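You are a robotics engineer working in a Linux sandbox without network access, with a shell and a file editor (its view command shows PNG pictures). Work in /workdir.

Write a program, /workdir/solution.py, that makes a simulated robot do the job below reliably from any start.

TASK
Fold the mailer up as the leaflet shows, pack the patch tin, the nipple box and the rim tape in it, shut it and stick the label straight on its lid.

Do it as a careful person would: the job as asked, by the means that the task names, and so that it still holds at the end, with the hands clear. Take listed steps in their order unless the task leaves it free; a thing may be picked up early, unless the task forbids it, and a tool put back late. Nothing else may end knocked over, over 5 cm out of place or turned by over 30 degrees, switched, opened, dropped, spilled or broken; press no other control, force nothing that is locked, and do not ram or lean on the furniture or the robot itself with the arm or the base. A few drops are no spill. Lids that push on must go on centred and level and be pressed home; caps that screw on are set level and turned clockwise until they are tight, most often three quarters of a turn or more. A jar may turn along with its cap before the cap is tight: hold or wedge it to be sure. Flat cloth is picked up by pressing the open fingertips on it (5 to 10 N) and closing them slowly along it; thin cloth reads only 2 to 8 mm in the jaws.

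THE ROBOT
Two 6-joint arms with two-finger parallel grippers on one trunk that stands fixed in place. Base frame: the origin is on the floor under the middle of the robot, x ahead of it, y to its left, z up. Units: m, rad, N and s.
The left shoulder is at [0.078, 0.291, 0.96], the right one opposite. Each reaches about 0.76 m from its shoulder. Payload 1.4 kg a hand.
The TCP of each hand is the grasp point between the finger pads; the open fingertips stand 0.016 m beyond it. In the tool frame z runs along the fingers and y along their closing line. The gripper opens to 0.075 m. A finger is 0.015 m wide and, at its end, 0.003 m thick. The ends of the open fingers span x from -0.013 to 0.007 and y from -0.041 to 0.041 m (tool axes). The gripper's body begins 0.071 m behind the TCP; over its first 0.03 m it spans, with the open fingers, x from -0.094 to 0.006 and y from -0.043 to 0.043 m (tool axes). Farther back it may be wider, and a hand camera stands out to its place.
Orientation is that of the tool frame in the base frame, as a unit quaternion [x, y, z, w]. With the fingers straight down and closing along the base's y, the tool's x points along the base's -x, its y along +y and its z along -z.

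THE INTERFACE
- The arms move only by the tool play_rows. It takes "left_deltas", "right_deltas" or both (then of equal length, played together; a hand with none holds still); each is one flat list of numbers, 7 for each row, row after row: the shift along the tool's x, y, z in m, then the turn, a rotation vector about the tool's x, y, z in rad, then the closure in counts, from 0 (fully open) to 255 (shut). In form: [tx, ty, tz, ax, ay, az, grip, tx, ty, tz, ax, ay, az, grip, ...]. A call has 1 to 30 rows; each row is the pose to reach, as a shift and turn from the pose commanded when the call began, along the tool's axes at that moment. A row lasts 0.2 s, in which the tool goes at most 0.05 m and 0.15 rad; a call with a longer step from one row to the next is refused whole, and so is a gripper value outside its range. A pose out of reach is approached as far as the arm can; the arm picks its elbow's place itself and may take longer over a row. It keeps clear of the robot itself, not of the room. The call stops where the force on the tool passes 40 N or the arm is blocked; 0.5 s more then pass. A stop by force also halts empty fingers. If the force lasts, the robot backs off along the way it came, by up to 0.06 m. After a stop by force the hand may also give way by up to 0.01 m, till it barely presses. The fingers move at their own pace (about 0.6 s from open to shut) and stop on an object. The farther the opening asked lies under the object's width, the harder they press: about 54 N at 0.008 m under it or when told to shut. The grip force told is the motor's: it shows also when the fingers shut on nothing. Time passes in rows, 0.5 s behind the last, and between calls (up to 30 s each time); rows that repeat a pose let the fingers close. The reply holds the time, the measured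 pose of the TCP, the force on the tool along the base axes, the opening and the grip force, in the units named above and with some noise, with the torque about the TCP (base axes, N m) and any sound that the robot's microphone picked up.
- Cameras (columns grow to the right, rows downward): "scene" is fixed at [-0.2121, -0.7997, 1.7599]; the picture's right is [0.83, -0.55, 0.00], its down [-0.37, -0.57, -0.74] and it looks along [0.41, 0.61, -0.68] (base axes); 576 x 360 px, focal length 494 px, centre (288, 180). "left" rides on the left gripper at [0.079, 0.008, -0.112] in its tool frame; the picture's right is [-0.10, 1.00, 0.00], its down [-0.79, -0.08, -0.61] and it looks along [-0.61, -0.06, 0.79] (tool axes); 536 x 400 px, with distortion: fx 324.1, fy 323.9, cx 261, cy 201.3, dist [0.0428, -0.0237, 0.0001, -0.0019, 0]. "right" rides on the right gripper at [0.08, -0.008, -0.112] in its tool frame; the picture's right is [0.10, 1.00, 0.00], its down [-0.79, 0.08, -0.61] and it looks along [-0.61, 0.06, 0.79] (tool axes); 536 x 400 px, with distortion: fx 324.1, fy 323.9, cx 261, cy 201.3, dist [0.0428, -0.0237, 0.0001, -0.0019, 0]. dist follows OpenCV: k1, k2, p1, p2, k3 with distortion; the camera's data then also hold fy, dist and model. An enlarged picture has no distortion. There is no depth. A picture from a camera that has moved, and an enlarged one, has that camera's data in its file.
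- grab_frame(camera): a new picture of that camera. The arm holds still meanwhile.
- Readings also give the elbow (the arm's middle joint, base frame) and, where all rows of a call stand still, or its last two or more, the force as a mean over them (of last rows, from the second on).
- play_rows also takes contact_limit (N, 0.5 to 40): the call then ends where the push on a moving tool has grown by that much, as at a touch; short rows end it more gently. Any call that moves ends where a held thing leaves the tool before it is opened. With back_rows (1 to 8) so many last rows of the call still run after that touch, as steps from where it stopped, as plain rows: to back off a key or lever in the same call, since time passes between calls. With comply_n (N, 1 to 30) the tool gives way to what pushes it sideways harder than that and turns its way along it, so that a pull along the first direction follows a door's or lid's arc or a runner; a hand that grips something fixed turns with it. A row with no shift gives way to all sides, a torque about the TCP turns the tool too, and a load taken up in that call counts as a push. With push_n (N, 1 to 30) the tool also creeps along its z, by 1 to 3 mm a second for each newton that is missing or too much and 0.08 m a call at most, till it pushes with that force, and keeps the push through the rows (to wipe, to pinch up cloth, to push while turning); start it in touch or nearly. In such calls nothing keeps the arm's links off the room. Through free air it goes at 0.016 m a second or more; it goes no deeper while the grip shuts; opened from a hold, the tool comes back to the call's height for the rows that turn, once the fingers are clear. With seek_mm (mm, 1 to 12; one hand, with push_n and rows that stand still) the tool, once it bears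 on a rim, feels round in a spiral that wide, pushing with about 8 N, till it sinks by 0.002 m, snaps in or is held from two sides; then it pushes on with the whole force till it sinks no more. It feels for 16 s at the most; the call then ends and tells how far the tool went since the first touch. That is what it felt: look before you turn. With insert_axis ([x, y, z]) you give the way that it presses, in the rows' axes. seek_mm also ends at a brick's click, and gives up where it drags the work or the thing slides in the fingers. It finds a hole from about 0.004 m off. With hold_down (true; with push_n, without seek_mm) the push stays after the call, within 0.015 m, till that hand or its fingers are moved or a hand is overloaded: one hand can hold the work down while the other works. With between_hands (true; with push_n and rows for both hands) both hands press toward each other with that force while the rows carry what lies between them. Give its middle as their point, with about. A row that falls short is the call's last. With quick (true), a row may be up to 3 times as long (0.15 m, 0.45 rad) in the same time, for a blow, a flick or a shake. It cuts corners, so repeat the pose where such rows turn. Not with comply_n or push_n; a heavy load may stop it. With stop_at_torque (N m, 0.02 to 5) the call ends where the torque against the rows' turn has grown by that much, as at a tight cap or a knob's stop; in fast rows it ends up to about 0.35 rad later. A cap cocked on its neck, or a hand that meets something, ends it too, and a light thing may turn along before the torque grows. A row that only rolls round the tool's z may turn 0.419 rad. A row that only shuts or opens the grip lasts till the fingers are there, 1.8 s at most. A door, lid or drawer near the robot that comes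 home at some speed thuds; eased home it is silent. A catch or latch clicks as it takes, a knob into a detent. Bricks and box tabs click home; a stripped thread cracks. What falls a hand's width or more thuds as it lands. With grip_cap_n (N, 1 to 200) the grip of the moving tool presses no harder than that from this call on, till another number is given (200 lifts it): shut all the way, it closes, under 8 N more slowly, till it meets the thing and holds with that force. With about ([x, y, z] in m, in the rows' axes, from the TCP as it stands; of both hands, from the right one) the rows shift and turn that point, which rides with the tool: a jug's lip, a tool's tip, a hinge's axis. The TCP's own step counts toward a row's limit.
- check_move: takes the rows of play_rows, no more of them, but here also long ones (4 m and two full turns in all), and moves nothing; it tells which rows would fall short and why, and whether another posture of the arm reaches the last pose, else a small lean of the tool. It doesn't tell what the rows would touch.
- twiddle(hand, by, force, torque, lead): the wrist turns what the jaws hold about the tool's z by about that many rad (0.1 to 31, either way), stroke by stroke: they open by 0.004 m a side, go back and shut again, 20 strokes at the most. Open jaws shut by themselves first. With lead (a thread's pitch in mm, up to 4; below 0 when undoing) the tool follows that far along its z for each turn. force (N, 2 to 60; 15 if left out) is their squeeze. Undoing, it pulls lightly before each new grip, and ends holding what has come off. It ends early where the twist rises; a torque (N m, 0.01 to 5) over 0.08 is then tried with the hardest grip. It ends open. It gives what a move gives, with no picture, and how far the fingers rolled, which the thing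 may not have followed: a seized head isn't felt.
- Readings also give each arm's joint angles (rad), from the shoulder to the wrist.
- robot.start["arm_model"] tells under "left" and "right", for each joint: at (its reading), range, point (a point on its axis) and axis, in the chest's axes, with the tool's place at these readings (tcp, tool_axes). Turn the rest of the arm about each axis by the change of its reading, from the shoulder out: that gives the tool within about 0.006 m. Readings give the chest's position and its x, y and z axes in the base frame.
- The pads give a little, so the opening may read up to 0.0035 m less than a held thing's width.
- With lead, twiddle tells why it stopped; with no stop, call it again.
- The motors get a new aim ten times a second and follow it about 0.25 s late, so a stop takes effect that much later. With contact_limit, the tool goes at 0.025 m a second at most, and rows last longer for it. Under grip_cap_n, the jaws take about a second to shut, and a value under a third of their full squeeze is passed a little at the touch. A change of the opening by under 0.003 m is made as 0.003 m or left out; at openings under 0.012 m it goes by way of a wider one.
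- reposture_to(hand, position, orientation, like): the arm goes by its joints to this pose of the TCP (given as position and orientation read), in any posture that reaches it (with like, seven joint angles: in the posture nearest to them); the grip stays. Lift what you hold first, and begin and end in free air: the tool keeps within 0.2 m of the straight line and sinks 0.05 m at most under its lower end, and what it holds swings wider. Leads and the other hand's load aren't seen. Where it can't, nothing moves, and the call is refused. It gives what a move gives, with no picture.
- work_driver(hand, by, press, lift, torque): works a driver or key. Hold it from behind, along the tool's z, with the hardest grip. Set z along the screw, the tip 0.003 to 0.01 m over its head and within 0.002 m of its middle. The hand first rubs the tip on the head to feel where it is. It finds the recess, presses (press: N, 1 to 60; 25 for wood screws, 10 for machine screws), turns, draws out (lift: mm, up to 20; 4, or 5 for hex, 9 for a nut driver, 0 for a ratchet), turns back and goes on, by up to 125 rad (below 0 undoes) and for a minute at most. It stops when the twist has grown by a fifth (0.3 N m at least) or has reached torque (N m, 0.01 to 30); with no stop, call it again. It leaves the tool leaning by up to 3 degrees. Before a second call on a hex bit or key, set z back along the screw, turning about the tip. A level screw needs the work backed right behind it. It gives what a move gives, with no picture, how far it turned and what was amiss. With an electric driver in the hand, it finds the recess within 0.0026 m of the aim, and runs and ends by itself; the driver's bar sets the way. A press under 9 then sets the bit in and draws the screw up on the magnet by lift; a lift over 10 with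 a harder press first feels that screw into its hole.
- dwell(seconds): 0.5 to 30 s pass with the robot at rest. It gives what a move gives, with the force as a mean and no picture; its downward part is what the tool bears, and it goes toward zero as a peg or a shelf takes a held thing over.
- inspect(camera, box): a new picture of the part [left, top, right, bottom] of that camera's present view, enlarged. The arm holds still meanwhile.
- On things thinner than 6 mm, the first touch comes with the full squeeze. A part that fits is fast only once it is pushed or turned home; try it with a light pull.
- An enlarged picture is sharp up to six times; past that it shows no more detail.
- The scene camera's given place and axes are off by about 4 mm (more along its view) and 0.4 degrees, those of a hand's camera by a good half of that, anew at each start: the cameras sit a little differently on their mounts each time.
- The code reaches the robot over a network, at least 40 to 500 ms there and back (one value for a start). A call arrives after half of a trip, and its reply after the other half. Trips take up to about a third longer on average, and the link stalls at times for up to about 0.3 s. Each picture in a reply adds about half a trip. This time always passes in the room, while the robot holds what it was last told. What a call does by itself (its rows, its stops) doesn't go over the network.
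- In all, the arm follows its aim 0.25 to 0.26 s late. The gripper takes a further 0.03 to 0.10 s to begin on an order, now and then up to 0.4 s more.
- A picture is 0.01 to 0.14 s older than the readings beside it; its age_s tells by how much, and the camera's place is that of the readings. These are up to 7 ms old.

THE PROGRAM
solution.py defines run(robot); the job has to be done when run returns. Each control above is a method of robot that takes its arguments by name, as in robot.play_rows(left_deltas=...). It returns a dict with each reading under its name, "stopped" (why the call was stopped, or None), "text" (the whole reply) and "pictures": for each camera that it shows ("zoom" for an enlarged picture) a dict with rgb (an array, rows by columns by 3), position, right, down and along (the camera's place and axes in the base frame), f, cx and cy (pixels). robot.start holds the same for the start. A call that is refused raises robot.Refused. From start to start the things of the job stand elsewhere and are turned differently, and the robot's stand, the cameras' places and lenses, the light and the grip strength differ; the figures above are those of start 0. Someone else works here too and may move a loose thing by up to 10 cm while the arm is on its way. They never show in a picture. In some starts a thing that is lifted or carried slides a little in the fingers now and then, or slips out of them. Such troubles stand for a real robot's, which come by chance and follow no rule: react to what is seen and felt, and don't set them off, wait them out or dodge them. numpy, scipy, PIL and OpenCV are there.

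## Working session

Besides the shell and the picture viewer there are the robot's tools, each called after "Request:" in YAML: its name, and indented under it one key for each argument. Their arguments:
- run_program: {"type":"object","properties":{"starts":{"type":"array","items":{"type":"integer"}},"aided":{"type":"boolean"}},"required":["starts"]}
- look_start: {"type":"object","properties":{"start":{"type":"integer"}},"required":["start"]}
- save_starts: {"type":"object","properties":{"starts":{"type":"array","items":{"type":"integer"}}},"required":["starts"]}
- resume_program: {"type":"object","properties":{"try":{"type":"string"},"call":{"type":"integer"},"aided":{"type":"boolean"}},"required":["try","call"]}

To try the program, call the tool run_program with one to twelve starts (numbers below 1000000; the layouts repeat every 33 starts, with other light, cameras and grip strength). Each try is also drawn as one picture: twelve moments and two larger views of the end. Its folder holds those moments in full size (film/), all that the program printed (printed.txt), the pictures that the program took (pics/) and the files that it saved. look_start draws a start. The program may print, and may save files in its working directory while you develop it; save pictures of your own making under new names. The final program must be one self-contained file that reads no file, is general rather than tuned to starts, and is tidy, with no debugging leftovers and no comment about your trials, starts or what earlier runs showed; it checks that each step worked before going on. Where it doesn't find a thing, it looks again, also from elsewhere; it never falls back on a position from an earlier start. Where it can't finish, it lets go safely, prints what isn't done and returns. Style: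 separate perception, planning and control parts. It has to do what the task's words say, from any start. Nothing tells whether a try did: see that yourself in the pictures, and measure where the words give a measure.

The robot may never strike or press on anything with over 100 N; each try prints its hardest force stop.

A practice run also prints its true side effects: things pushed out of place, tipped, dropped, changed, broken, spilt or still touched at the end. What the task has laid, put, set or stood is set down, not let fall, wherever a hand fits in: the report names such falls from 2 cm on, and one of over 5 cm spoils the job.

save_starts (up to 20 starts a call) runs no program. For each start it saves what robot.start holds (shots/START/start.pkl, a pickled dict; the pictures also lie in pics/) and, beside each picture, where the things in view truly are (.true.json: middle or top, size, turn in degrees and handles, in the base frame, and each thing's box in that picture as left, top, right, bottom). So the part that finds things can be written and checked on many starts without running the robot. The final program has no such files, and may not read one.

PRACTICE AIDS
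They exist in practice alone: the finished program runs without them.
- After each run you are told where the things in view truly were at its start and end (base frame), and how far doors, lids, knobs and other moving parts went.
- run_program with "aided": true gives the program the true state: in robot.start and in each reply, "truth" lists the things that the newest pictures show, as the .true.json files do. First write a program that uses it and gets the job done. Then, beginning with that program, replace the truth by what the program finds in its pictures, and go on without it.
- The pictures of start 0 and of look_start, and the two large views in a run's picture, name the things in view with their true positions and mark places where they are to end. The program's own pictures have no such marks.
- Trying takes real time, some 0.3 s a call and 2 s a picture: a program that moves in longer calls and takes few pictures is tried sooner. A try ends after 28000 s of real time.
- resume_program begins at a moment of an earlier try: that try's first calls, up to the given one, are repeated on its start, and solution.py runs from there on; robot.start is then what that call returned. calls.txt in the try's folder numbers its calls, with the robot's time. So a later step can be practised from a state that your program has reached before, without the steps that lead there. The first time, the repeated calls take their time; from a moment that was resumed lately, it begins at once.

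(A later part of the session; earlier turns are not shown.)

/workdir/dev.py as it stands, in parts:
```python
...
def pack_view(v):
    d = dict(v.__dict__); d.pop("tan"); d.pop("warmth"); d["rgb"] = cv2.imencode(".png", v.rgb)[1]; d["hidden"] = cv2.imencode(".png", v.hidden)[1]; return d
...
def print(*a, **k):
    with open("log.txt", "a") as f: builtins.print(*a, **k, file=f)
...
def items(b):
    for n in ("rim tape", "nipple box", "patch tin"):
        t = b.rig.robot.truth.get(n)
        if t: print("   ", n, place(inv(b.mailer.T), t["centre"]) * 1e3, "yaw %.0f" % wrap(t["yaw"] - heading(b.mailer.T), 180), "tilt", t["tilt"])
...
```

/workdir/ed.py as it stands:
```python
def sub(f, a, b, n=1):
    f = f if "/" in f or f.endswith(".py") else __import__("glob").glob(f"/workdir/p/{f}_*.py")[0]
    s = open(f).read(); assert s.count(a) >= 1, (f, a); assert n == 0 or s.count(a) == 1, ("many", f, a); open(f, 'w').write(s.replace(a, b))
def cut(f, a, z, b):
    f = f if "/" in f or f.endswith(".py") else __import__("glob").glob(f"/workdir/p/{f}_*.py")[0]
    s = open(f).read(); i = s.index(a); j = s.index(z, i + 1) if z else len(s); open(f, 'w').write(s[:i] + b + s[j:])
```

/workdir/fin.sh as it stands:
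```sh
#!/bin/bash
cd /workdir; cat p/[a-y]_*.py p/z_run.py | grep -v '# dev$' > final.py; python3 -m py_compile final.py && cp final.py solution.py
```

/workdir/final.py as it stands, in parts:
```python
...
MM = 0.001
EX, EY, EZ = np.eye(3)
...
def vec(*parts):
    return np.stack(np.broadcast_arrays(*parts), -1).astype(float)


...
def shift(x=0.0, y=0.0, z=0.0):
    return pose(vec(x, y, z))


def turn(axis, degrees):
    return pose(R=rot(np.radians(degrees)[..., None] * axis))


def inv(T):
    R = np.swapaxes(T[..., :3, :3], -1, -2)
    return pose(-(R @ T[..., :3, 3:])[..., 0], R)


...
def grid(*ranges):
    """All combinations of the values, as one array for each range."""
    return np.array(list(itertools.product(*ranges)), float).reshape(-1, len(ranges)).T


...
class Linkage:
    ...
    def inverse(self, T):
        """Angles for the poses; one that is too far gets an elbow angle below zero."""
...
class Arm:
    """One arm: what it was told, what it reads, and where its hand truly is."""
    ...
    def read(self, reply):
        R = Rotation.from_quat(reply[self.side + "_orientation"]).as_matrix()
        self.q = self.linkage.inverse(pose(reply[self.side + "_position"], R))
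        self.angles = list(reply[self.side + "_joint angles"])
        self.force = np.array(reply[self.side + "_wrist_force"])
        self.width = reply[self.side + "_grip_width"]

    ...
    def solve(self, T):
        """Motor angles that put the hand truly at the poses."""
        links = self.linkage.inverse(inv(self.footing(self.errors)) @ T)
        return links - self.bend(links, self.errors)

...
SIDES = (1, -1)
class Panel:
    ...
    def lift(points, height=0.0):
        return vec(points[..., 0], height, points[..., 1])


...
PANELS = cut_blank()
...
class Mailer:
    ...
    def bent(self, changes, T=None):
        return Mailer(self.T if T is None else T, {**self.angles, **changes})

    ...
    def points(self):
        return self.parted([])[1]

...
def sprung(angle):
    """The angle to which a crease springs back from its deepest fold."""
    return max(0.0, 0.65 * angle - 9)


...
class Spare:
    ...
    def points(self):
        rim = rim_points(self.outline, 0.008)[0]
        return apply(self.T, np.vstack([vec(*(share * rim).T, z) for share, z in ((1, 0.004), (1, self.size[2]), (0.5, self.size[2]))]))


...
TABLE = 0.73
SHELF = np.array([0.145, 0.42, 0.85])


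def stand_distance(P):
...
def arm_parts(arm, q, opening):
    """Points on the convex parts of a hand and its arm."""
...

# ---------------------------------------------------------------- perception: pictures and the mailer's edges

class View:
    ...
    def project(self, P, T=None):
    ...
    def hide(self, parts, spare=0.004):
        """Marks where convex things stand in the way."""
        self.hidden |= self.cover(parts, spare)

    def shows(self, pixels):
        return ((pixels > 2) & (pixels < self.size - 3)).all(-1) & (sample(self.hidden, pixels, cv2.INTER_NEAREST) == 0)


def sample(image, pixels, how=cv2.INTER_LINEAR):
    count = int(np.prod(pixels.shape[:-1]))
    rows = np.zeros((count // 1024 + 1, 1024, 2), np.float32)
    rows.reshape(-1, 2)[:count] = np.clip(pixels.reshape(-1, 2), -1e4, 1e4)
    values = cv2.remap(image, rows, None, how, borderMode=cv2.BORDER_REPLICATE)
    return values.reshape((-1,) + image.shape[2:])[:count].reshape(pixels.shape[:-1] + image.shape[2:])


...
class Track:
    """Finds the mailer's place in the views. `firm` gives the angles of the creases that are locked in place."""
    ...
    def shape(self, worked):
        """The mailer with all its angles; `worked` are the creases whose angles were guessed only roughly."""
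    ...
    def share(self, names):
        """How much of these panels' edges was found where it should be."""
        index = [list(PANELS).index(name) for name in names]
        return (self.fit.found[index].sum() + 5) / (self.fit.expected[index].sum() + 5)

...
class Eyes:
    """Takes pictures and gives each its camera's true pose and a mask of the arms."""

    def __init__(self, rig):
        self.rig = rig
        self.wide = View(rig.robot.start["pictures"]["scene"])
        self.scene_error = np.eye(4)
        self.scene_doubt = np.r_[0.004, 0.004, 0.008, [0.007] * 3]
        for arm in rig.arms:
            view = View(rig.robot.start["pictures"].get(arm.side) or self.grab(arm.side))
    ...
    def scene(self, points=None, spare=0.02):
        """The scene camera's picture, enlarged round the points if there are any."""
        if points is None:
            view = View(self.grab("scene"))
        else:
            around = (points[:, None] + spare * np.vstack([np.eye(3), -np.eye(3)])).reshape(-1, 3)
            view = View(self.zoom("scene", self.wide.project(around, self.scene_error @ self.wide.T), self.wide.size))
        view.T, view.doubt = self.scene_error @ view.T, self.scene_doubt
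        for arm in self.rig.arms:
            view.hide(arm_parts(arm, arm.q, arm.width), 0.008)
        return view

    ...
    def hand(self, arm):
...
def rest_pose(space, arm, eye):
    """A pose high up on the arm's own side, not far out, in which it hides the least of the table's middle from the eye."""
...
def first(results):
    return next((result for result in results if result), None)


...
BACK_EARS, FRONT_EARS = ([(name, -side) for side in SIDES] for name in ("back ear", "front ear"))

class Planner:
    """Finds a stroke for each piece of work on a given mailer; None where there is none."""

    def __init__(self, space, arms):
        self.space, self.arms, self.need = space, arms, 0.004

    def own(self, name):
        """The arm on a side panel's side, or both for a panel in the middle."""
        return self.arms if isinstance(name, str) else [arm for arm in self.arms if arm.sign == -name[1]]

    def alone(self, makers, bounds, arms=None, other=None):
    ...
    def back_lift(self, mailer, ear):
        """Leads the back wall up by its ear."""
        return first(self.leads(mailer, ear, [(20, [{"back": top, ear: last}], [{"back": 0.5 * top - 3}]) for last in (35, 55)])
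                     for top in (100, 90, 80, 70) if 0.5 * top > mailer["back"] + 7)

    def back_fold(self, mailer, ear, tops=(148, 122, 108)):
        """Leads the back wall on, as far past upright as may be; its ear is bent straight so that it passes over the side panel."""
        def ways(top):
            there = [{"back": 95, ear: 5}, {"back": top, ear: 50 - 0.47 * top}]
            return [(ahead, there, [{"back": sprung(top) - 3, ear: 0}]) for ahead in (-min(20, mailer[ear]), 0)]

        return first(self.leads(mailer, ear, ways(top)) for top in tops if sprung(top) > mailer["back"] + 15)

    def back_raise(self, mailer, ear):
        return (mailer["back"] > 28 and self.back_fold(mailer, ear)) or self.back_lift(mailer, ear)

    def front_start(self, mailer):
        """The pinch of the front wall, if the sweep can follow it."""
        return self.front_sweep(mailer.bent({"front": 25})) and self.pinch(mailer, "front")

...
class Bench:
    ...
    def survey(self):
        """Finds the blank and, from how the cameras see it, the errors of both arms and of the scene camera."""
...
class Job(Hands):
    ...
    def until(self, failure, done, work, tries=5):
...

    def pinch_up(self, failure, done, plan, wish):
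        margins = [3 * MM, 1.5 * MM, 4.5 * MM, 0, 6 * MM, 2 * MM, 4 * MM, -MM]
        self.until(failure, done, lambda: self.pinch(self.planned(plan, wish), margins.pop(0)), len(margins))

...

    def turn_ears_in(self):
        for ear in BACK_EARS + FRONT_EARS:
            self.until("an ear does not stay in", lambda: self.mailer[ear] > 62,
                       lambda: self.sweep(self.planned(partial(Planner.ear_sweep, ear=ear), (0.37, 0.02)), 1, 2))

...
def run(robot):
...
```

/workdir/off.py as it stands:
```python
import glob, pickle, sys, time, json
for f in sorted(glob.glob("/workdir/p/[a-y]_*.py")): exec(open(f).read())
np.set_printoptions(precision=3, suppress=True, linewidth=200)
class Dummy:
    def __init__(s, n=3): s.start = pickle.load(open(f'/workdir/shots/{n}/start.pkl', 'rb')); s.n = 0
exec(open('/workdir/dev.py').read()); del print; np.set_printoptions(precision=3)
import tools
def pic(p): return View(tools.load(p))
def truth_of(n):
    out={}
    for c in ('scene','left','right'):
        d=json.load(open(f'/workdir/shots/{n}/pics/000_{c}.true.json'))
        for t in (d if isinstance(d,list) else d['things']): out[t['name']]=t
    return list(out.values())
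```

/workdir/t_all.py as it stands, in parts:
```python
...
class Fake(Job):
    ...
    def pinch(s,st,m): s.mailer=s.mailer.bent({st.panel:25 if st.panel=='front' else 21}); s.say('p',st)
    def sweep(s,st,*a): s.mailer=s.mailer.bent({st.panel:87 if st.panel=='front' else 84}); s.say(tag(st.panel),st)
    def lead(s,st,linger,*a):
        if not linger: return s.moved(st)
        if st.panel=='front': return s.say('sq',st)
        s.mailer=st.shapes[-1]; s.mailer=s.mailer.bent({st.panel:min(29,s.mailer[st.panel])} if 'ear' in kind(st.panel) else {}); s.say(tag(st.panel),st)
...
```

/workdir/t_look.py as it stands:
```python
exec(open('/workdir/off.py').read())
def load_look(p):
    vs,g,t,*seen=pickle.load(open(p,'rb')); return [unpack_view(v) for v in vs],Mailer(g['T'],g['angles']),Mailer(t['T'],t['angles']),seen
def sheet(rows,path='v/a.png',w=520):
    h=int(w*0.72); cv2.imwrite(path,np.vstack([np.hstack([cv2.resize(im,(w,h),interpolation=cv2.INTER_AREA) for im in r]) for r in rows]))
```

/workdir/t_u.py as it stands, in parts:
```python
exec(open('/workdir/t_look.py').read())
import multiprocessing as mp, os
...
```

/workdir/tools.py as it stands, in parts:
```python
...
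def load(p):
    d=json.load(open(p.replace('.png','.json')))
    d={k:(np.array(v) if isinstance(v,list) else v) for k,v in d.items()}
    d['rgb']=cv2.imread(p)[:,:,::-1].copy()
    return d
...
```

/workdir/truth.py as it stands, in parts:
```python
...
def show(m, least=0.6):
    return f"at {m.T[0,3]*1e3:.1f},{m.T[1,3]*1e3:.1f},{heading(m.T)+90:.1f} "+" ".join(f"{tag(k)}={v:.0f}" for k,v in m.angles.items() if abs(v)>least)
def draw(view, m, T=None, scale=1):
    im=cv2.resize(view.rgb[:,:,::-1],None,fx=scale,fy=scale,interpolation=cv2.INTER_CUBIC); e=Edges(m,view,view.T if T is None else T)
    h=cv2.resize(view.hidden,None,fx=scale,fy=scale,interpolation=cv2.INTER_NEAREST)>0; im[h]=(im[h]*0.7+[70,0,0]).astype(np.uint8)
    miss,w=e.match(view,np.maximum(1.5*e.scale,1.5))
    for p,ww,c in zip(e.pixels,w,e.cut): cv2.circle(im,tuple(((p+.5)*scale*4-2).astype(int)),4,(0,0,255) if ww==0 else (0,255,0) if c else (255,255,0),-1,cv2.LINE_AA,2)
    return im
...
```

```bash
cd /workdir && cat > rp.py <<'EOF'
exec(open('/workdir/t_look.py').read())
import os
class Tape:
    def __init__(s,run):
        s.d=f'/workdir/runs/{run}/pics/'; n=int(run.split('start')[1])
        s.start=pickle.load(open(f'/workdir/shots/{n}/start.pkl' if os.path.exists(f'/workdir/shots/{n}') else f'/workdir/shots/{n%33}/start.pkl','rb'))
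        s.names=sorted((f[:-4] for f in os.listdir(s.d) if f.endswith('.png') and not f.startswith('000')),key=lambda f:int(f.split('_')[0])); s.i=0
    def next(s,kind):
        name=s.names[s.i]; s.i+=1; assert name.endswith(kind),(name,kind)
        return {'pictures':{kind:tools.load(s.d+name+'.png')}}
    def grab_frame(s,camera): return s.next(camera)
    def inspect(s,camera,box): return s.next('zoom')
class Replay(Job):
    def go(s,arm,T,*a,**k): arm.q=arm.aim_q=arm.solve(T)
    def rest(s,arm,high=False): s.go(arm,rest_pose(s.space,arm,s.eyes.wide.T[:3,3]))
    def views(s,n):
        t=s.rig.robot; t.i=[int(x.split('_')[0]) for x in t.names].index(n)
        for k,arm in enumerate(s.rig.arms): arm.q=arm.linkage.inverse(pic(t.d+t.names[t.i+1+k]+'.png').T@inv(arm.mount))
        return [s.eyes.scene(s.mailer.points(),0.04)]+[s.eyes.hand(a) for a in s.rig.arms]
def replay(run):
    b=Replay(Tape(run)); b.survey(); return b
EOF
cat > t_y.py <<'EOF'
exec(open('/workdir/rp.py').read())
b=replay('099_start167'); print(show(b.mailer), MISFIT)
m=b.mailer
for n,g in ((70,None),(81,None),(103,sprung(55)),(141,sprung(145)),(158,0),(193,sprung(145)),(229,sprung(145)),(333,sprung(145))):
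    views=b.views(n); guess=m.bent({'front':g}) if g else m
    if n==81: guess=m.bent({},shift(.38,.02,m.T[2,3])@turn(EZ,-90))
    tr=Track(guess,views,{}); f=tr.fit.mailer; m=tr.shape(['front'] if g else []); print(n,show(f,1),'->',show(m,1),'%.2f'%tr.share(PANELS), '%.2f'%tr.share(['front']))
    pickle.dump(([pack_view(v) for v in views],guess.__dict__,m.__dict__,{'front':4.8,FRONT_EARS[0]:0,FRONT_EARS[1]:0},('front',)),open(f'v/167_{n}.look','wb'))
EOF
echo done
```

```text
done
```

Request:
save_starts:
  starts: [167,182]

```text
shots/167: start.pkl, pics/000_scene.true.json, pics/000_right.true.json, pics/000_left.true.json
shots/182: start.pkl, pics/000_scene.true.json, pics/000_right.true.json, pics/000_left.true.json
```

```bash
cd /workdir && python3 t_y.py
```

```text
at 412.5,-25.7,0.8  [np.float64(1.0270730171620106)]
70 at 412.2,-26.1,0.9 lid=1 flap=-1 -> at 412.2,-26.1,0.9 lid=1 flap=-1 0.97 1.00
81 at 387.4,14.2,-0.7 flap=-1 iR=-1 -> at 387.4,14.2,-0.7 flap=-1 iR=-1 0.86 0.61
103 at 385.3,13.6,-1.0 front=16 feR=-4 iR=-1 feL=-3 iL=-1 -> at 385.5,13.6,-1.0 front=16 feR=-5 iR=-2 feL=-7 iL=-2 0.81 0.51
141 at 385.1,13.5,-1.1 front=88 feR=-5 iR=-2 feL=-7 iL=-2 -> at 385.3,13.6,-1.0 front=16 feR=-6 tR=1 iR=-2 feL=-9 tL=1 iL=-2 0.82 0.51
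158 at 385.3,13.9,-1.0 front=16 feR=-6 tR=2 iR=-2 feL=-9 tL=2 iL=-3 -> at 385.3,13.9,-1.0 front=16 feR=-6 tR=2 iR=-2 feL=-9 tL=2 iL=-3 0.81 0.55
193 at 384.9,13.4,-1.1 front=88 feR=-4 iR=-3 feL=-7 tL=2 iL=-3 -> at 385.1,13.6,-1.0 front=16 feR=-5 tR=2 iR=-3 feL=-9 tL=3 iL=-4 0.83 0.57
229 at 384.9,13.7,-1.1 front=88 feR=-3 tR=2 iR=-3 feL=-8 tL=3 iL=-4 -> at 385.1,13.8,-1.0 front=16 feR=-5 tR=2 iR=-3 feL=-9 tL=3 iL=-4 0.83 0.52
333 at 384.6,14.4,-1.2 front=88 feR=-3 oR=1 tR=2 iR=-4 feL=-5 tL=4 iL=-4 -> at 384.7,14.6,-1.1 front=16 feR=-5 tR=2 iR=-4 feL=-8 tL=4 iL=-4 0.84 0.55
```

```bash
cd /workdir && cat > t_z.py <<'EOF'
exec(open('/workdir/t_look.py').read())
views,guess,res,(true,worked)=load_look('v/167_333.look')
tm=res.bent(true)
ims=[draw(v,res) for v in views]
def box(v,im):
    for x,c in ((0.145,(0,0,255)),(0.16,(0,255,0))):
        P=v.project(np.array([[-0.1,-0.42,0.85],[x,-0.42,0.85],[x,0.42,0.85],[-0.1,0.42,0.85]]))*im.shape[1]/v.size[0]
        cv2.polylines(im,[P.astype(np.int32)],False,c,1)
    for d in grid(SIDES,SIDES).T*0.02:
        P=v.project(np.array([[*d,0.85],[*d,1.4]]))*im.shape[1]/v.size[0]; cv2.polylines(im,[P.astype(np.int32)],False,(255,0,0),1)
    return im
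box(views[0],ims[0])
row=[]
for r in ('099_start167','098_start149','098_start148'):
    v=pic(f'runs/{r}/pics/000_scene.png'); row.append(box(v,np.ascontiguousarray(v.rgb[:,:,::-1])))
sheet([ims,row],w=560)
EOF
python3 t_z.py
```

```text
(no output)
```

View /workdir/v/a.png

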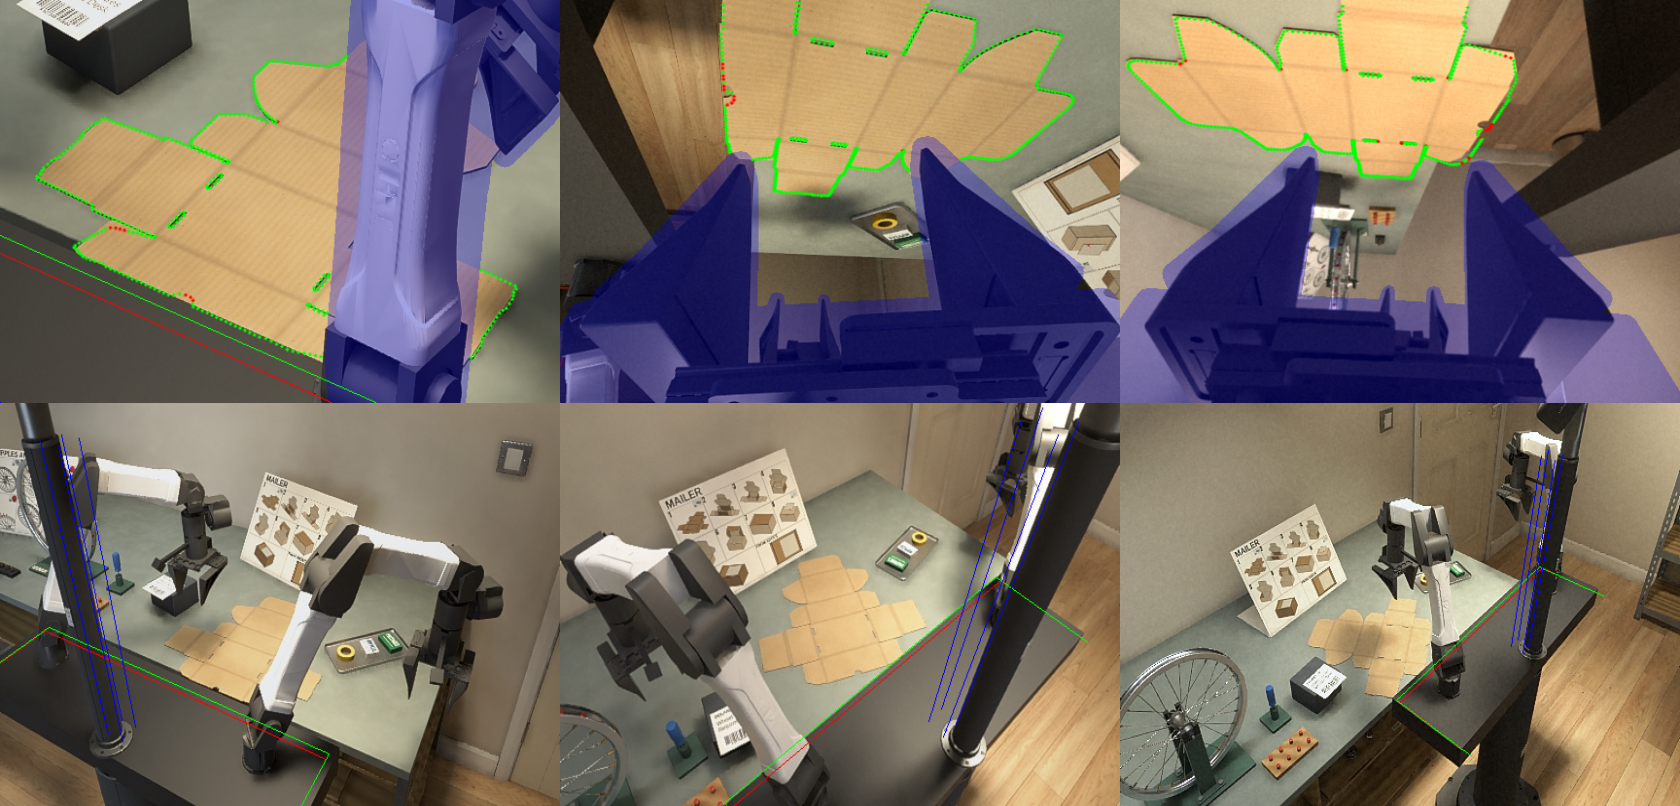

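```bash
cd /workdir && cat > t_z.py <<'EOF'
exec(open('/workdir/t_look.py').read())
fs={}
for f in glob.glob('runs/*_start*/pics/000_scene.png'): fs[int(f.split('_start')[1].split('/')[0])]=f
out=[]
for n,f in sorted(fs.items()):
    v=pic(f)
    if v.T[0,3]>0.12: continue
    xs=np.arange(0.08,0.26,0.002); ys=np.arange(-0.4,0.41,0.02)
    P=vec(*np.meshgrid(xs,ys),0.85); px=v.project(P); ok=v.shows(px).all(1)
    if ok.sum()<5: continue
    g=sample(v.rgb.astype(np.float32),px)[ok].mean(-1)
    d=np.median(np.abs(g[:,2:]-g[:,:-2]),0)
    out.append('%d(%d):%.0f/%.0f'%(n,n%33,xs[1:-1][d.argmax()]*1e3,d.max()))
print(*out)
for n in (0,1,2,17,167,182):
    s=pickle.load(open(f'shots/{n}/start.pkl','rb')); a=Arm('left',s); print(n,a.linkage.foot,a.linkage.shoulder,s['chest position'])
EOF
python3 t_z.py; grep -n "def block_points" -A8 p/*.py
```

```text
1(1):188/56 2(2):246/55 5(5):172/117 12(12):168/41 13(13):244/50 15(15):202/37 16(16):230/73 17(17):164/56 24(24):162/57 25(25):208/75 28(28):166/55 31(31):156/66 33(0):166/10 36(3):228/79 39(6):200/62 40(7):220/79 58(25):160/10 63(30):254/81 64(31):154/61 68(2):236/53 90(24):154/30 114(15):178/47 132(0):170/57 144(12):166/30 148(16):176/85 149(17):160/75 150(18):214/57 157(25):164/21 161(29):168/35 167(2):198/38 172(7):224/76
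0 [0.06  0.3   0.919] [0.02 0.96] [-0.0001, -0.0, 0.9601]
1 [0.06  0.3   0.919] [0.02 0.96] [-0.0, 0.0001, 0.9598]
2 [0.06  0.3   0.919] [0.02 0.96] [0.0001, -0.0001, 0.96]
17 [0.06  0.3   0.919] [0.02 0.96] [-0.0001, 0.0001, 0.96]
167 [0.06  0.3   0.919] [0.02 0.96] [-0.0, -0.0001, 0.9601]
182 [0.06  0.3   0.919] [0.02 0.96] [-0.0002, -0.0001, 0.96]
p/a_geo.py:151:def block_points(T, size, step=0.015):
p/a_geo.py-152-    """Points on the top and sides of a block that stands on the origin of T."""
p/a_geo.py-153-    points = grid(*[np.linspace(-s / 2, s / 2, max(2, round(s / step) + 1)) for s in size]).T
p/a_geo.py-154-    outer = (np.abs(points[:, :2]) > np.array(size[:2]) / 2 - 1e-6).any(1) | (points[:, 2] > size[2] / 2 - 1e-6)
p/a_geo.py-155-    return apply(T, points[outer] + [0, 0, size[2] / 2])
p/a_geo.py-156-
p/a_geo.py-157-
p/a_geo.py-158-def settle(misses, x, soft, rounds=3):
p/a_geo.py-159-    """Least squares that heeds misses beyond `soft` less and less."""
```

```bash
cd /workdir && cat > t_z.py <<'EOF'
exec(open('/workdir/t_look.py').read())
fs={}
for f in glob.glob('runs/*_start*/pics/000_scene.png'): fs[int(f.split('_start')[1].split('/')[0])]=f
def box(v):
    im=cv2.resize(np.ascontiguousarray(v.rgb[:,:,::-1]),None,fx=2,fy=2)
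    for x,c in ((0.16,(0,255,0)),(0.2,(0,0,255))):
        P=v.project(np.array([[-0.1,-0.42,0.85],[x,-0.42,0.85],[x,0.42,0.85],[-0.1,0.42,0.85]]))*2+0.5
        cv2.polylines(im,[P.astype(np.int32)],False,c,1)
    return im
ns=(167,90,114,68,39,150)
vs=[pic(fs[n]) for n in ns]
for n,v in zip(ns,vs): print(n,v.T[:3,3])
ims=[box(v) for v in vs]
sheet([ims[:3],ims[3:]],w=620)
EOF
python3 t_z.py
```

```text
167 [-0.503 -0.658  1.619]
90 [-0.311  1.108  2.133]
114 [-0.549 -1.617  2.143]
68 [-0.171 -0.537  1.947]
39 [-0.272  1.04   2.084]
150 [-0.06   0.737  1.899]
```

View /workdir/v/a.png

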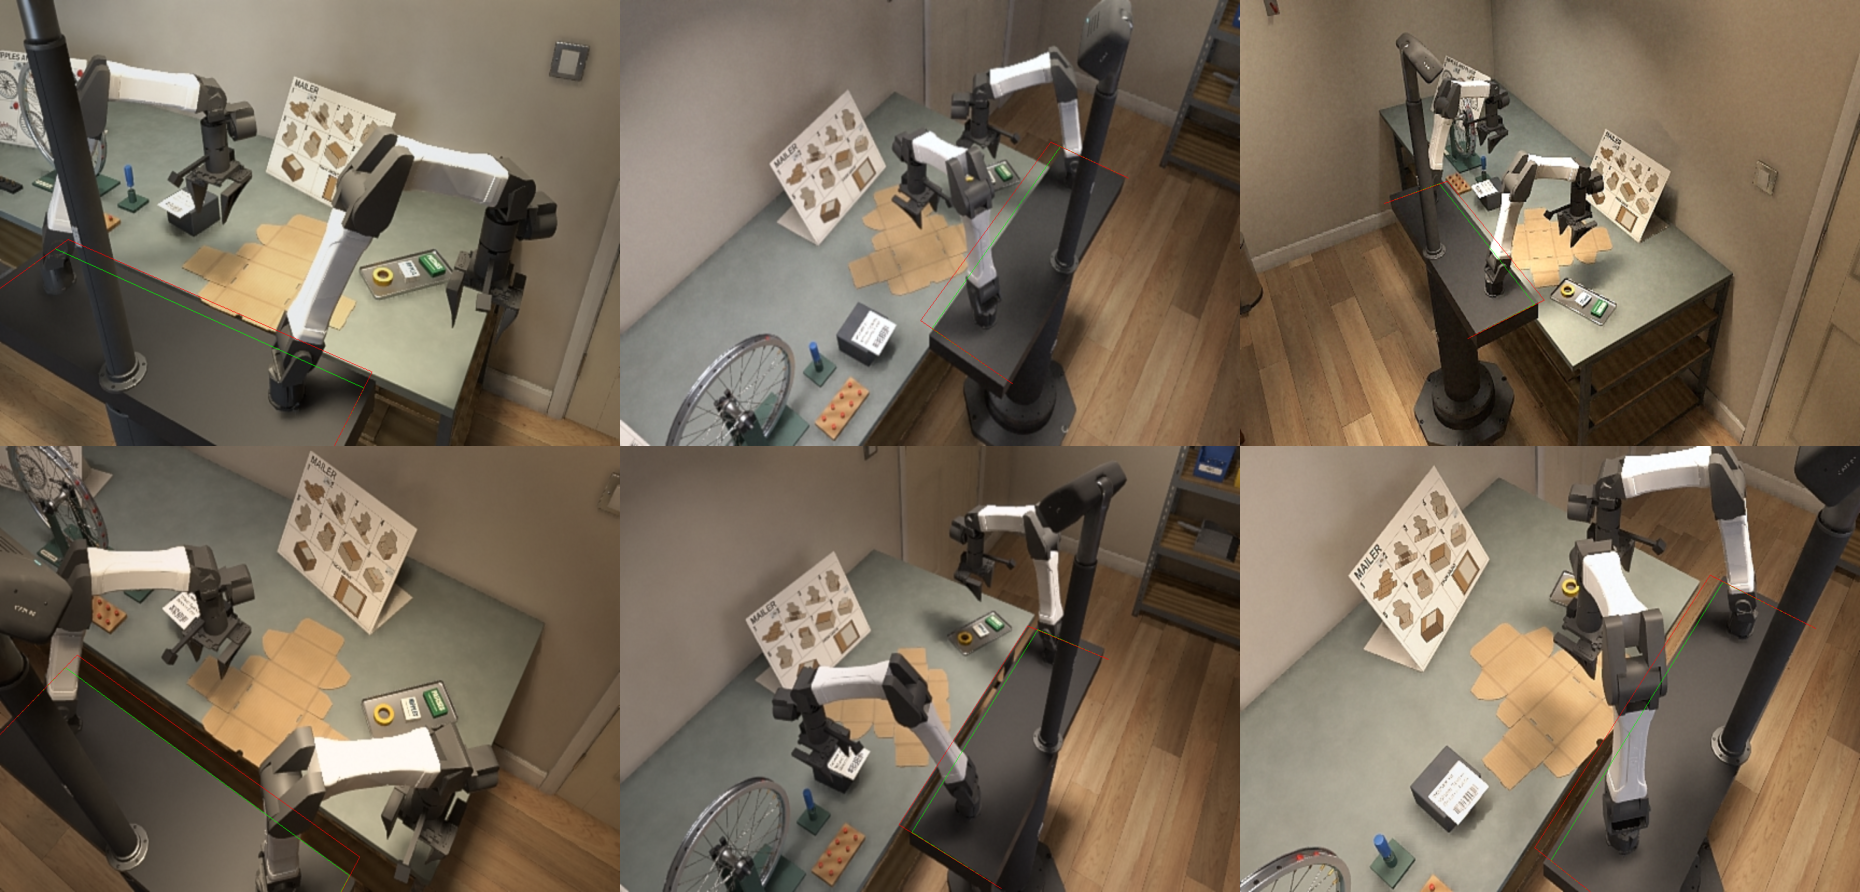

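```bash
cd /workdir && python3 - <<'EOF'
from ed import *
sub('d','''SHELF = np.array([0.145, 0.42, 0.85])
''','''SHELF = np.array([0.145, 0.42, 0.85])
SHELF_TOP = vec(*grid(SIDES, SIDES), 1) * (SHELF + 0.019)
''')
sub('g','''        for arm in self.rig.arms:
            view.hide(arm_parts(arm, arm.q, arm.width), 0.008)
        return view''','''        view.hide([SHELF_TOP], 0.008)
        for arm in self.rig.arms:
            view.hide(arm_parts(arm, arm.q, arm.width), 0.008)
        return view''')
sub('g','and a mask of the arms','and a mask of the robot')
cut('l','    def pinch_up(','    def turn_ears_in','''    def raise_wall(self, wall, angle, lift, start, fold):
        """Pinches the card off the table, with another margin each time, until its `lift` lets the fingers under it;
        then folds the wall on to this angle. After a fold that gained nothing it pinches anew."""
        margins, folded = itertools.cycle(np.array([3, 1.5, 4.5, 0, 6, 2, 4, -1]) * MM), False

        def work():
            nonlocal folded
            folded = lift() > (20 if folded else 13)
            if folded:
                fold()
            else:
                self.pinch(start(), next(margins))

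        self.until(f"the {wall} wall does not come up", lambda: self.mailer[wall] > angle, work, 16)

    def raise_front(self):
        planned = partial(self.planned, wish=(0.38, 0.02))
        self.raise_wall("front", 76, lambda: self.mailer["front"],
                        lambda: planned(Planner.front_start), lambda: self.sweep(planned(Planner.front_sweep), 5, 25))

    def raise_back(self):
        planned = partial(self.planned, wish=(0.33, 0.03))
        self.raise_wall("back", 70, lambda: max(ear_lift(self.mailer, ear) for ear in BACK_EARS),
                        lambda: planned(Planner.back_start), lambda: self.lead(planned(Planner.back_raise), 8, 50))
        self.raise_front()

''')
cut('i','    def back_raise(','    def front_start','''    def back_raise(self, mailer):
        """The next stroke for the back wall, by the ear that stands higher if that can be."""
        return first((mailer["back"] > 28 and self.back_fold(mailer, ear)) or self.back_lift(mailer, ear)
                     for ear in sorted(BACK_EARS, key=lambda name: -mailer[name]) if ear_lift(mailer, ear) > 13)

''')
sub('i','''

class Planner:''','''

def ear_lift(mailer, ear):
    """How far a back ear stands off the table, as the angle that it would need for that on a lying wall."""
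    return max(mailer[ear], mailer["back"] - 7)


class Planner:''')
EOF
grep -n "back_raise\|pinch_up" p/*.py t_all.py dev.py; python3 t_y.py
```

```text
p/i_strokes.py:527:    def back_raise(self, mailer):
p/l_steps.py:49:                        lambda: planned(Planner.back_start), lambda: self.lead(planned(Planner.back_raise), 8, 50))
at 412.5,-25.7,0.8  [np.float64(1.0344837744356319)]
70 at 412.2,-26.1,0.9 lid=1 flap=-1 -> at 412.2,-26.1,0.9 lid=1 flap=-1 0.97 1.00
81 at 387.3,14.2,-0.7 flap=-1 -> at 387.3,14.2,-0.7 flap=-1 0.91 0.87
103 at 385.1,13.4,-1.0 front=6 flap=-1 iR=-1 iL=-1 -> at 385.1,13.4,-1.0 front=6 flap=-1 iR=-1 iL=-1 0.89 0.84
141 at 385.0,13.5,-1.0 front=86 oR=1 iR=-2 feL=-2 iL=-2 -> at 384.8,13.3,-1.1 front=5 oR=1 iR=-2 tL=1 iL=-2 0.91 0.84
158 at 384.8,13.6,-1.1 front=5 flap=-1 oR=1 iR=-2 tL=2 iL=-2 -> at 384.8,13.6,-1.1 front=5 flap=-1 oR=1 iR=-2 tL=2 iL=-2 0.90 0.83
193 at 384.8,13.4,-1.1 front=87 oR=1 iR=-2 feL=-3 tL=2 iL=-3 -> at 384.8,13.4,-1.1 front=5 oR=1 iR=-2 tL=2 iL=-3 0.92 0.81
229 at 384.8,13.6,-1.1 front=87 feR=-1 oR=1 iR=-2 feL=-2 tL=2 iL=-3 -> at 384.9,13.7,-1.1 front=5 iR=-2 tL=3 iL=-4 0.92 0.82
333 at 384.3,14.4,-1.2 front=86 flap=-1 oR=1 iR=-3 feL=-3 tL=3 iL=-4 -> at 384.5,14.4,-1.2 front=5 oR=2 iR=-3 tL=3 iL=-4 0.92 0.83
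```

```bash
cd /workdir && python3 - <<'EOF'
from ed import *
sub('i','''    """How far a back ear stands off the table, as the angle that it would need for that on a lying wall."""
    return max(mailer[ear], mailer["back"] - 7)''','''    """The angle by which a back ear stands off the table: its own, or that of its wall if that is well up."""
    return max(mailer[ear], mailer["back"] * (mailer["back"] > 20))''')
EOF
for f in runs/09[567]_start*/log.txt; do grep -n -B6 -A3 "Mishap\|TROUBLE\|Trouble" $f | grep -v "^--" | cut -c1-150 | sed "s|^|${f:5:11} |" ; done | grep -i "trouble\|mishap" | sed 's/[0-9]*:/ /' | cut -c1-130 | head -50
```

```text
095_start23  TROUBLE the nipple box has been moved
095_start23  TROUBLE the nipple box has been moved
095_start23  TROUBLE stopped in row 1 (right hand): the force on the tool passed its limit at 51 N (the readings are from after th
095_start23      raise Trouble(failure + cause)
095_start23  <run_path>.Trouble: the lid does not stay shut (stopped in row 1 (right hand): the force on the tool passed its limit
095_start24  TROUBLE stopped in row 2 (left hand): the held thing left the tool
095_start24  TROUBLE stopped in row 2 (right hand): the force on the tool passed its limit at 50 N (the readings are from after th
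095_start24      raise Trouble(failure + cause)
095_start24  <run_path>.Trouble: a side wall does not click home (stopped in row 2 (right hand): the force on the tool passed its 
095_start25  TROUBLE the right hand falls short
095_start25      raise Trouble(failure + cause)
095_start25  <run_path>.Trouble: an ear does not stay in
095_start28      raise Trouble(failure + cause)
095_start28  <run_path>.Trouble: a side wall does not click home
095_start30  TROUBLE the nipple box is not in the jaws
095_start30  TROUBLE the nipple box is not in the jaws
095_start30  TROUBLE the fingers do not get round the nipple box
095_start30  TROUBLE the fingers do not get round the nipple box
095_start30  TROUBLE the fingers do not get round the nipple box
095_start30  TROUBLE the nipple box is not in sight
095_start30      raise Trouble(failure + cause)
095_start30  <run_path>.Trouble: the nipple box is not in the mailer (the nipple box is not in sight)
095_start35  TROUBLE the left hand falls short
095_start35  TROUBLE the label is not in sight
095_start35  TROUBLE the label is not in sight
095_start35      raise Trouble(failure + cause)
095_start35  <run_path>.Trouble: the label does not get onto the lid (the label is not in sight)
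095_start48  TROUBLE the right hand falls short
095_start48  TROUBLE the right hand falls short
095_start55  TROUBLE the fingers do not get round the nipple box
095_start55  TROUBLE the nipple box has been moved
095_start55  TROUBLE the nipple box is not in the jaws
096_start34  TROUBLE stopped in row 2 (right hand): the force on the tool passed its limit at 54 N (the readings are from after th
096_start34  TROUBLE stopped in row 2 (right hand): the force on the tool passed its limit at 43 N (the readings are from after th
096_start34  TROUBLE stopped in row 2 (right hand): the force on the tool passed its limit at 44 N (the readings are from after th
096_start34  TROUBLE stopped in row 2 (right hand): the force on the tool passed its limit at 51 N (the readings are from after th
096_start34  TROUBLE stopped in row 2 (right hand): the force on the tool passed its limit at 50 N (the readings are from after th
096_start34  TROUBLE stopped in row 2 (right hand): the force on the tool passed its limit at 50 N (the readings are from after th
096_start34      raise Trouble(failure + cause)
096_start34  <run_path>.Trouble: a side wall does not click home (stopped in row 2 (right hand): the force on the tool passed its 
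096_start37  TROUBLE stopped in row 2 (right hand): the held thing left the tool
096_start37  TROUBLE the label is not in the hand
096_start37  TROUBLE the label is not in sight
096_start37  TROUBLE the label is not in sight
096_start37      raise Trouble(failure + cause)
096_start37  <run_path>.Trouble: the label does not get onto the lid (the label is not in sight)
096_start57  TROUBLE stopped in row 2 (right hand): the held thing left the tool
096_start57  TROUBLE stopped in row 2 (left hand): the held thing left the tool
096_start58  TROUBLE the right hand falls short
096_start61  TROUBLE the right hand falls short
```

View /workdir/runs/099_start182/film.png

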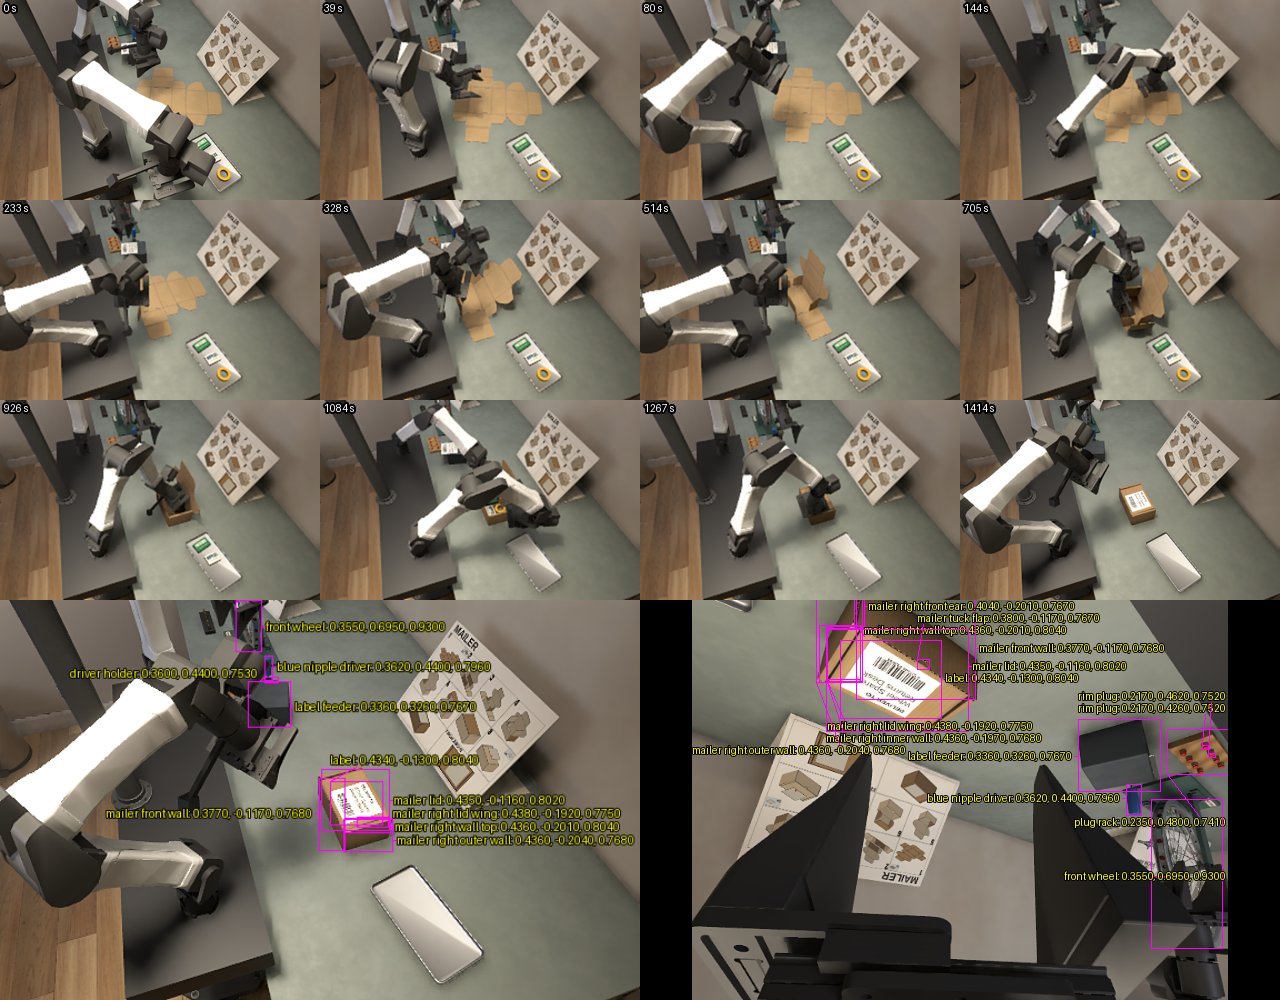

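```bash
cd /workdir && for f in runs/096_start57 runs/096_start37 runs/095_start24 runs/097_start*; do grep -B5 -A2 "TROUBLE.*left the tool" $f/log.txt | cut -c1-170 | sed "s|^|${f:5:11} |" ; done | head -70; echo; grep -h "short by" runs/09[567]_start*/log.txt | sed 's/.*(row [0-9]*: //' | cut -d';' -f1 | sort | uniq -c
```

```text
096_start57 == raise_front
096_start57 pinch right front [-0.065, -10, -1] room 14  
096_start57   [67] pinched 3 r tip [ 67.5 -95.5  -3.3] aim-at [ 13.9  -0.6 -13.8] F [-3.2 -1.2 21. ] w 68.8 sq 8
096_start57   [70] wait: true front=56 at 404.5,150.7,-33.0 
096_start57   [71] stopped: stopped in row 2 (right hand): the held thing left the tool; the commanded pose is now the measured one
096_start57 TROUBLE stopped in row 2 (right hand): the held thing left the tool
096_start57 [78] t=139 s3: at 413.6,143.3,-34.2 front=26 0.88 
096_start57 sweep left front [0.032, 0.243, -35, 20, 0.0, -0.959, 0.0] room 23 | right base [-0.032, 0.083, 93, 33, 0.099] room 23 
096_start57 --
096_start57 [144] t=264 s6: at 301.6,91.7,-8.2 front=88 feR=-24 feL=-24 0.81 WRONG feL=-31 feR=-31
096_start57 pinch left beL [-0.012, -3, -0.152] room 16  
096_start57   [153] pinched 3 l tip [-113.    75.4   -0.8] aim-at [-3.6 -2.1 -7.7] F [-3.1  0.9 19.6] w 48.5 sq 6
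096_start57   [156] wait: true front=90 feL=-31 beL=56 at 292.8,98.1,-7.1 
096_start57   [157] stopped: stopped in row 2 (left hand): the held thing left the tool; the commanded pose is now the measured one
096_start57 TROUBLE stopped in row 2 (left hand): the held thing left the tool
096_start57 [162] t=294 s8: at 300.9,93.5,-8.5 front=88 feR=-24 iR=-3 feL=-24 beL=26 iL=-3 0.81 WRONG feL=-31 feR=-31
096_start57 lead left beL [0.622, 10, -0.517] room 18  
096_start37   [442] stopped: stopped in row 5 (right hand): the held thing left the tool; the commanded pose is now the measured one
096_start37   [445] stopped: stopped in row 3 (right hand): the held thing left the tool; the commanded pose is now the measured one
096_start37   [447] stopped: stopped in row 4 (right hand): the held thing left the tool; the commanded pose is now the measured one
096_start37   [449] stopped: stopped in row 8 (right hand): the held thing left the tool; the commanded pose is now the measured one
096_start37   [450] stopped: stopped in row 2 (right hand): the held thing left the tool; the commanded pose is now the measured one
096_start37 TROUBLE stopped in row 2 (right hand): the held thing left the tool
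096_start37 [461] t=857 s34: at 390.5,-18.4,4.6 front=88 back=91 feR=93 beR=84 wR=10 oR=89 tR=86 iR=87 feL=86 beL=91 oL=48 tL=12 iL=10 0.62 WRONG tR=69 iL=4 iR=109 tL=20
096_start37 roll right iR [0.01, 30, 0.334] room 6 | left front [0.063, 23, 0.57] room 6 
095_start24 [207] t=383 s14: at 316.1,124.7,-7.8 front=87 oR=5 0.72 WRONG feL=-10 feR=-10
095_start24 pinch left beL [-0.004, -0.02, -0.46] room 16  
095_start24   [215] pinched 3 l tip [-114.1   82.8   -1.2] aim-at [-1.8  0.7 -8.7] F [ 0.1  0.6 21.1] w 52.0 sq 5
095_start24   [218] wait: true front=85 back=5 feL=-10 beL=55 at 306.4,130.7,-6.9 
095_start24   [219] stopped: stopped in row 2 (left hand): the held thing left the tool; the commanded pose is now the measured one
095_start24 TROUBLE stopped in row 2 (left hand): the held thing left the tool
095_start24 [226] t=414 s16: at 316.2,125.1,-8.0 front=87 oR=4 beL=25 0.74 WRONG feL=-10 feR=-10
095_start24 lead left beL [0.625, 7, -0.714] room 11  
097_start90 [145] t=294 s8: at 302.1,90.4,-8.2 front=91 feR=-24 feL=-24 0.78 WRONG feR=-37 feL=-37
097_start90 pinch left beL [-0.011, -4, -0.475] room 16  
097_start90   [155] pinched 3 l tip [-112.4   75.7    0.2] aim-at [-4.3 -2.3 -8.7] F [-1.1  1.3 20.2] w 51.8 sq 6
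097_start90   [158] wait: true front=90 feL=-37 beL=56 at 294.0,96.0,-6.8 
097_start90   [159] stopped: stopped in row 2 (left hand): the held thing left the tool; the commanded pose is now the measured one
097_start90 TROUBLE stopped in row 2 (left hand): the held thing left the tool
097_start90 [165] t=332 s10: at 302.0,91.7,-8.4 front=90 feR=-24 feL=-24 beL=26 iL=-4 0.80 WRONG feR=-37 feL=-37
097_start90 lead left beL [0.643, 10, -0.746] room 17  

      1 the arm can't take that pose from this posture
      2 the arm would meet the other arm
      7 the arm would meet the robot's body
```

```bash
cd /workdir && ./fin.sh && cp final.py final_101.py && (python3 t_all.py 2 & python3 t_all.py 30; wait) 2>&1 | cut -c1-600; sed -n 22,52p p/l_steps.py
```

```text
30 110s pL:5 frontR:17/24 >(330,30,0)L:28 [9s] pL:16 beLL:7 beLL:10 beLL:11 beLL:10/17 beRR:10/21 feLL:8/16 feRR:7/23 lift(front)R:16/16 lift(front)L:13/16 sqL:29 >(380,20,0)L:32 [15s] roll(beL)R:10/13 roll(oR)L:14/13 tapeR:12 boxR:10 tinR:6 wRR:25/12 crimpR:16/16 wLL:31/7 crimpL:19/16 >(390,-120,-8)L:20 [34s] flapL:11/7 tuckR:15 labelL:9/23 rubR:39
2 113s pR:5 frontL:18/16 >(330,-10,0)L:27 [15s] pR:13 beRR:8 beRR:10 beRR:11 beLL:8/19 beRR:8/16 >(370,20,-8)L:23 [12s] feLL:9/17 feRR:8/17 lift(front)R:13/16 lift(front)L:16/16 sqL:17 roll(beL)R:9/9 roll(oR)L:14/8 tapeR:11 boxR:9 tinR:6 wRR:31/13 crimpR:17/16 wLL:18/7 crimpL:23/12 >(390,-120,0)L:21 [32s] flapL:18/4 tuckR:14 labelL:7/19 rubR:39
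            cause = self.attempt(work) or cause
        if not done():
            raise Trouble(failure + cause)

    def raise_wall(self, wall, angle, lift, start, fold):
        """Pinches the card off the table, with another margin each time, until its `lift` lets the fingers under it;
        then folds the wall on to this angle. After a fold that gained nothing it pinches anew."""
        margins, folded = itertools.cycle(np.array([3, 1.5, 4.5, 0, 6, 2, 4, -1]) * MM), False

        def work():
            nonlocal folded
            folded = lift() > (20 if folded else 13)
            if folded:
                fold()
            else:
                self.pinch(start(), next(margins))

        self.until(f"the {wall} wall does not come up", lambda: self.mailer[wall] > angle, work, 16)

    def raise_front(self):
        planned = partial(self.planned, wish=(0.38, 0.02))
        self.raise_wall("front", 76, lambda: self.mailer["front"],
                        lambda: planned(Planner.front_start), lambda: self.sweep(planned(Planner.front_sweep), 5, 25))

    def raise_back(self):
        planned = partial(self.planned, wish=(0.33, 0.03))
        self.raise_wall("back", 70, lambda: max(ear_lift(self.mailer, ear) for ear in BACK_EARS),
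                        lambda: planned(Planner.back_start), lambda: self.lead(planned(Planner.back_raise), 8, 50))
        self.raise_front()

    def turn_ears_in(self):
```

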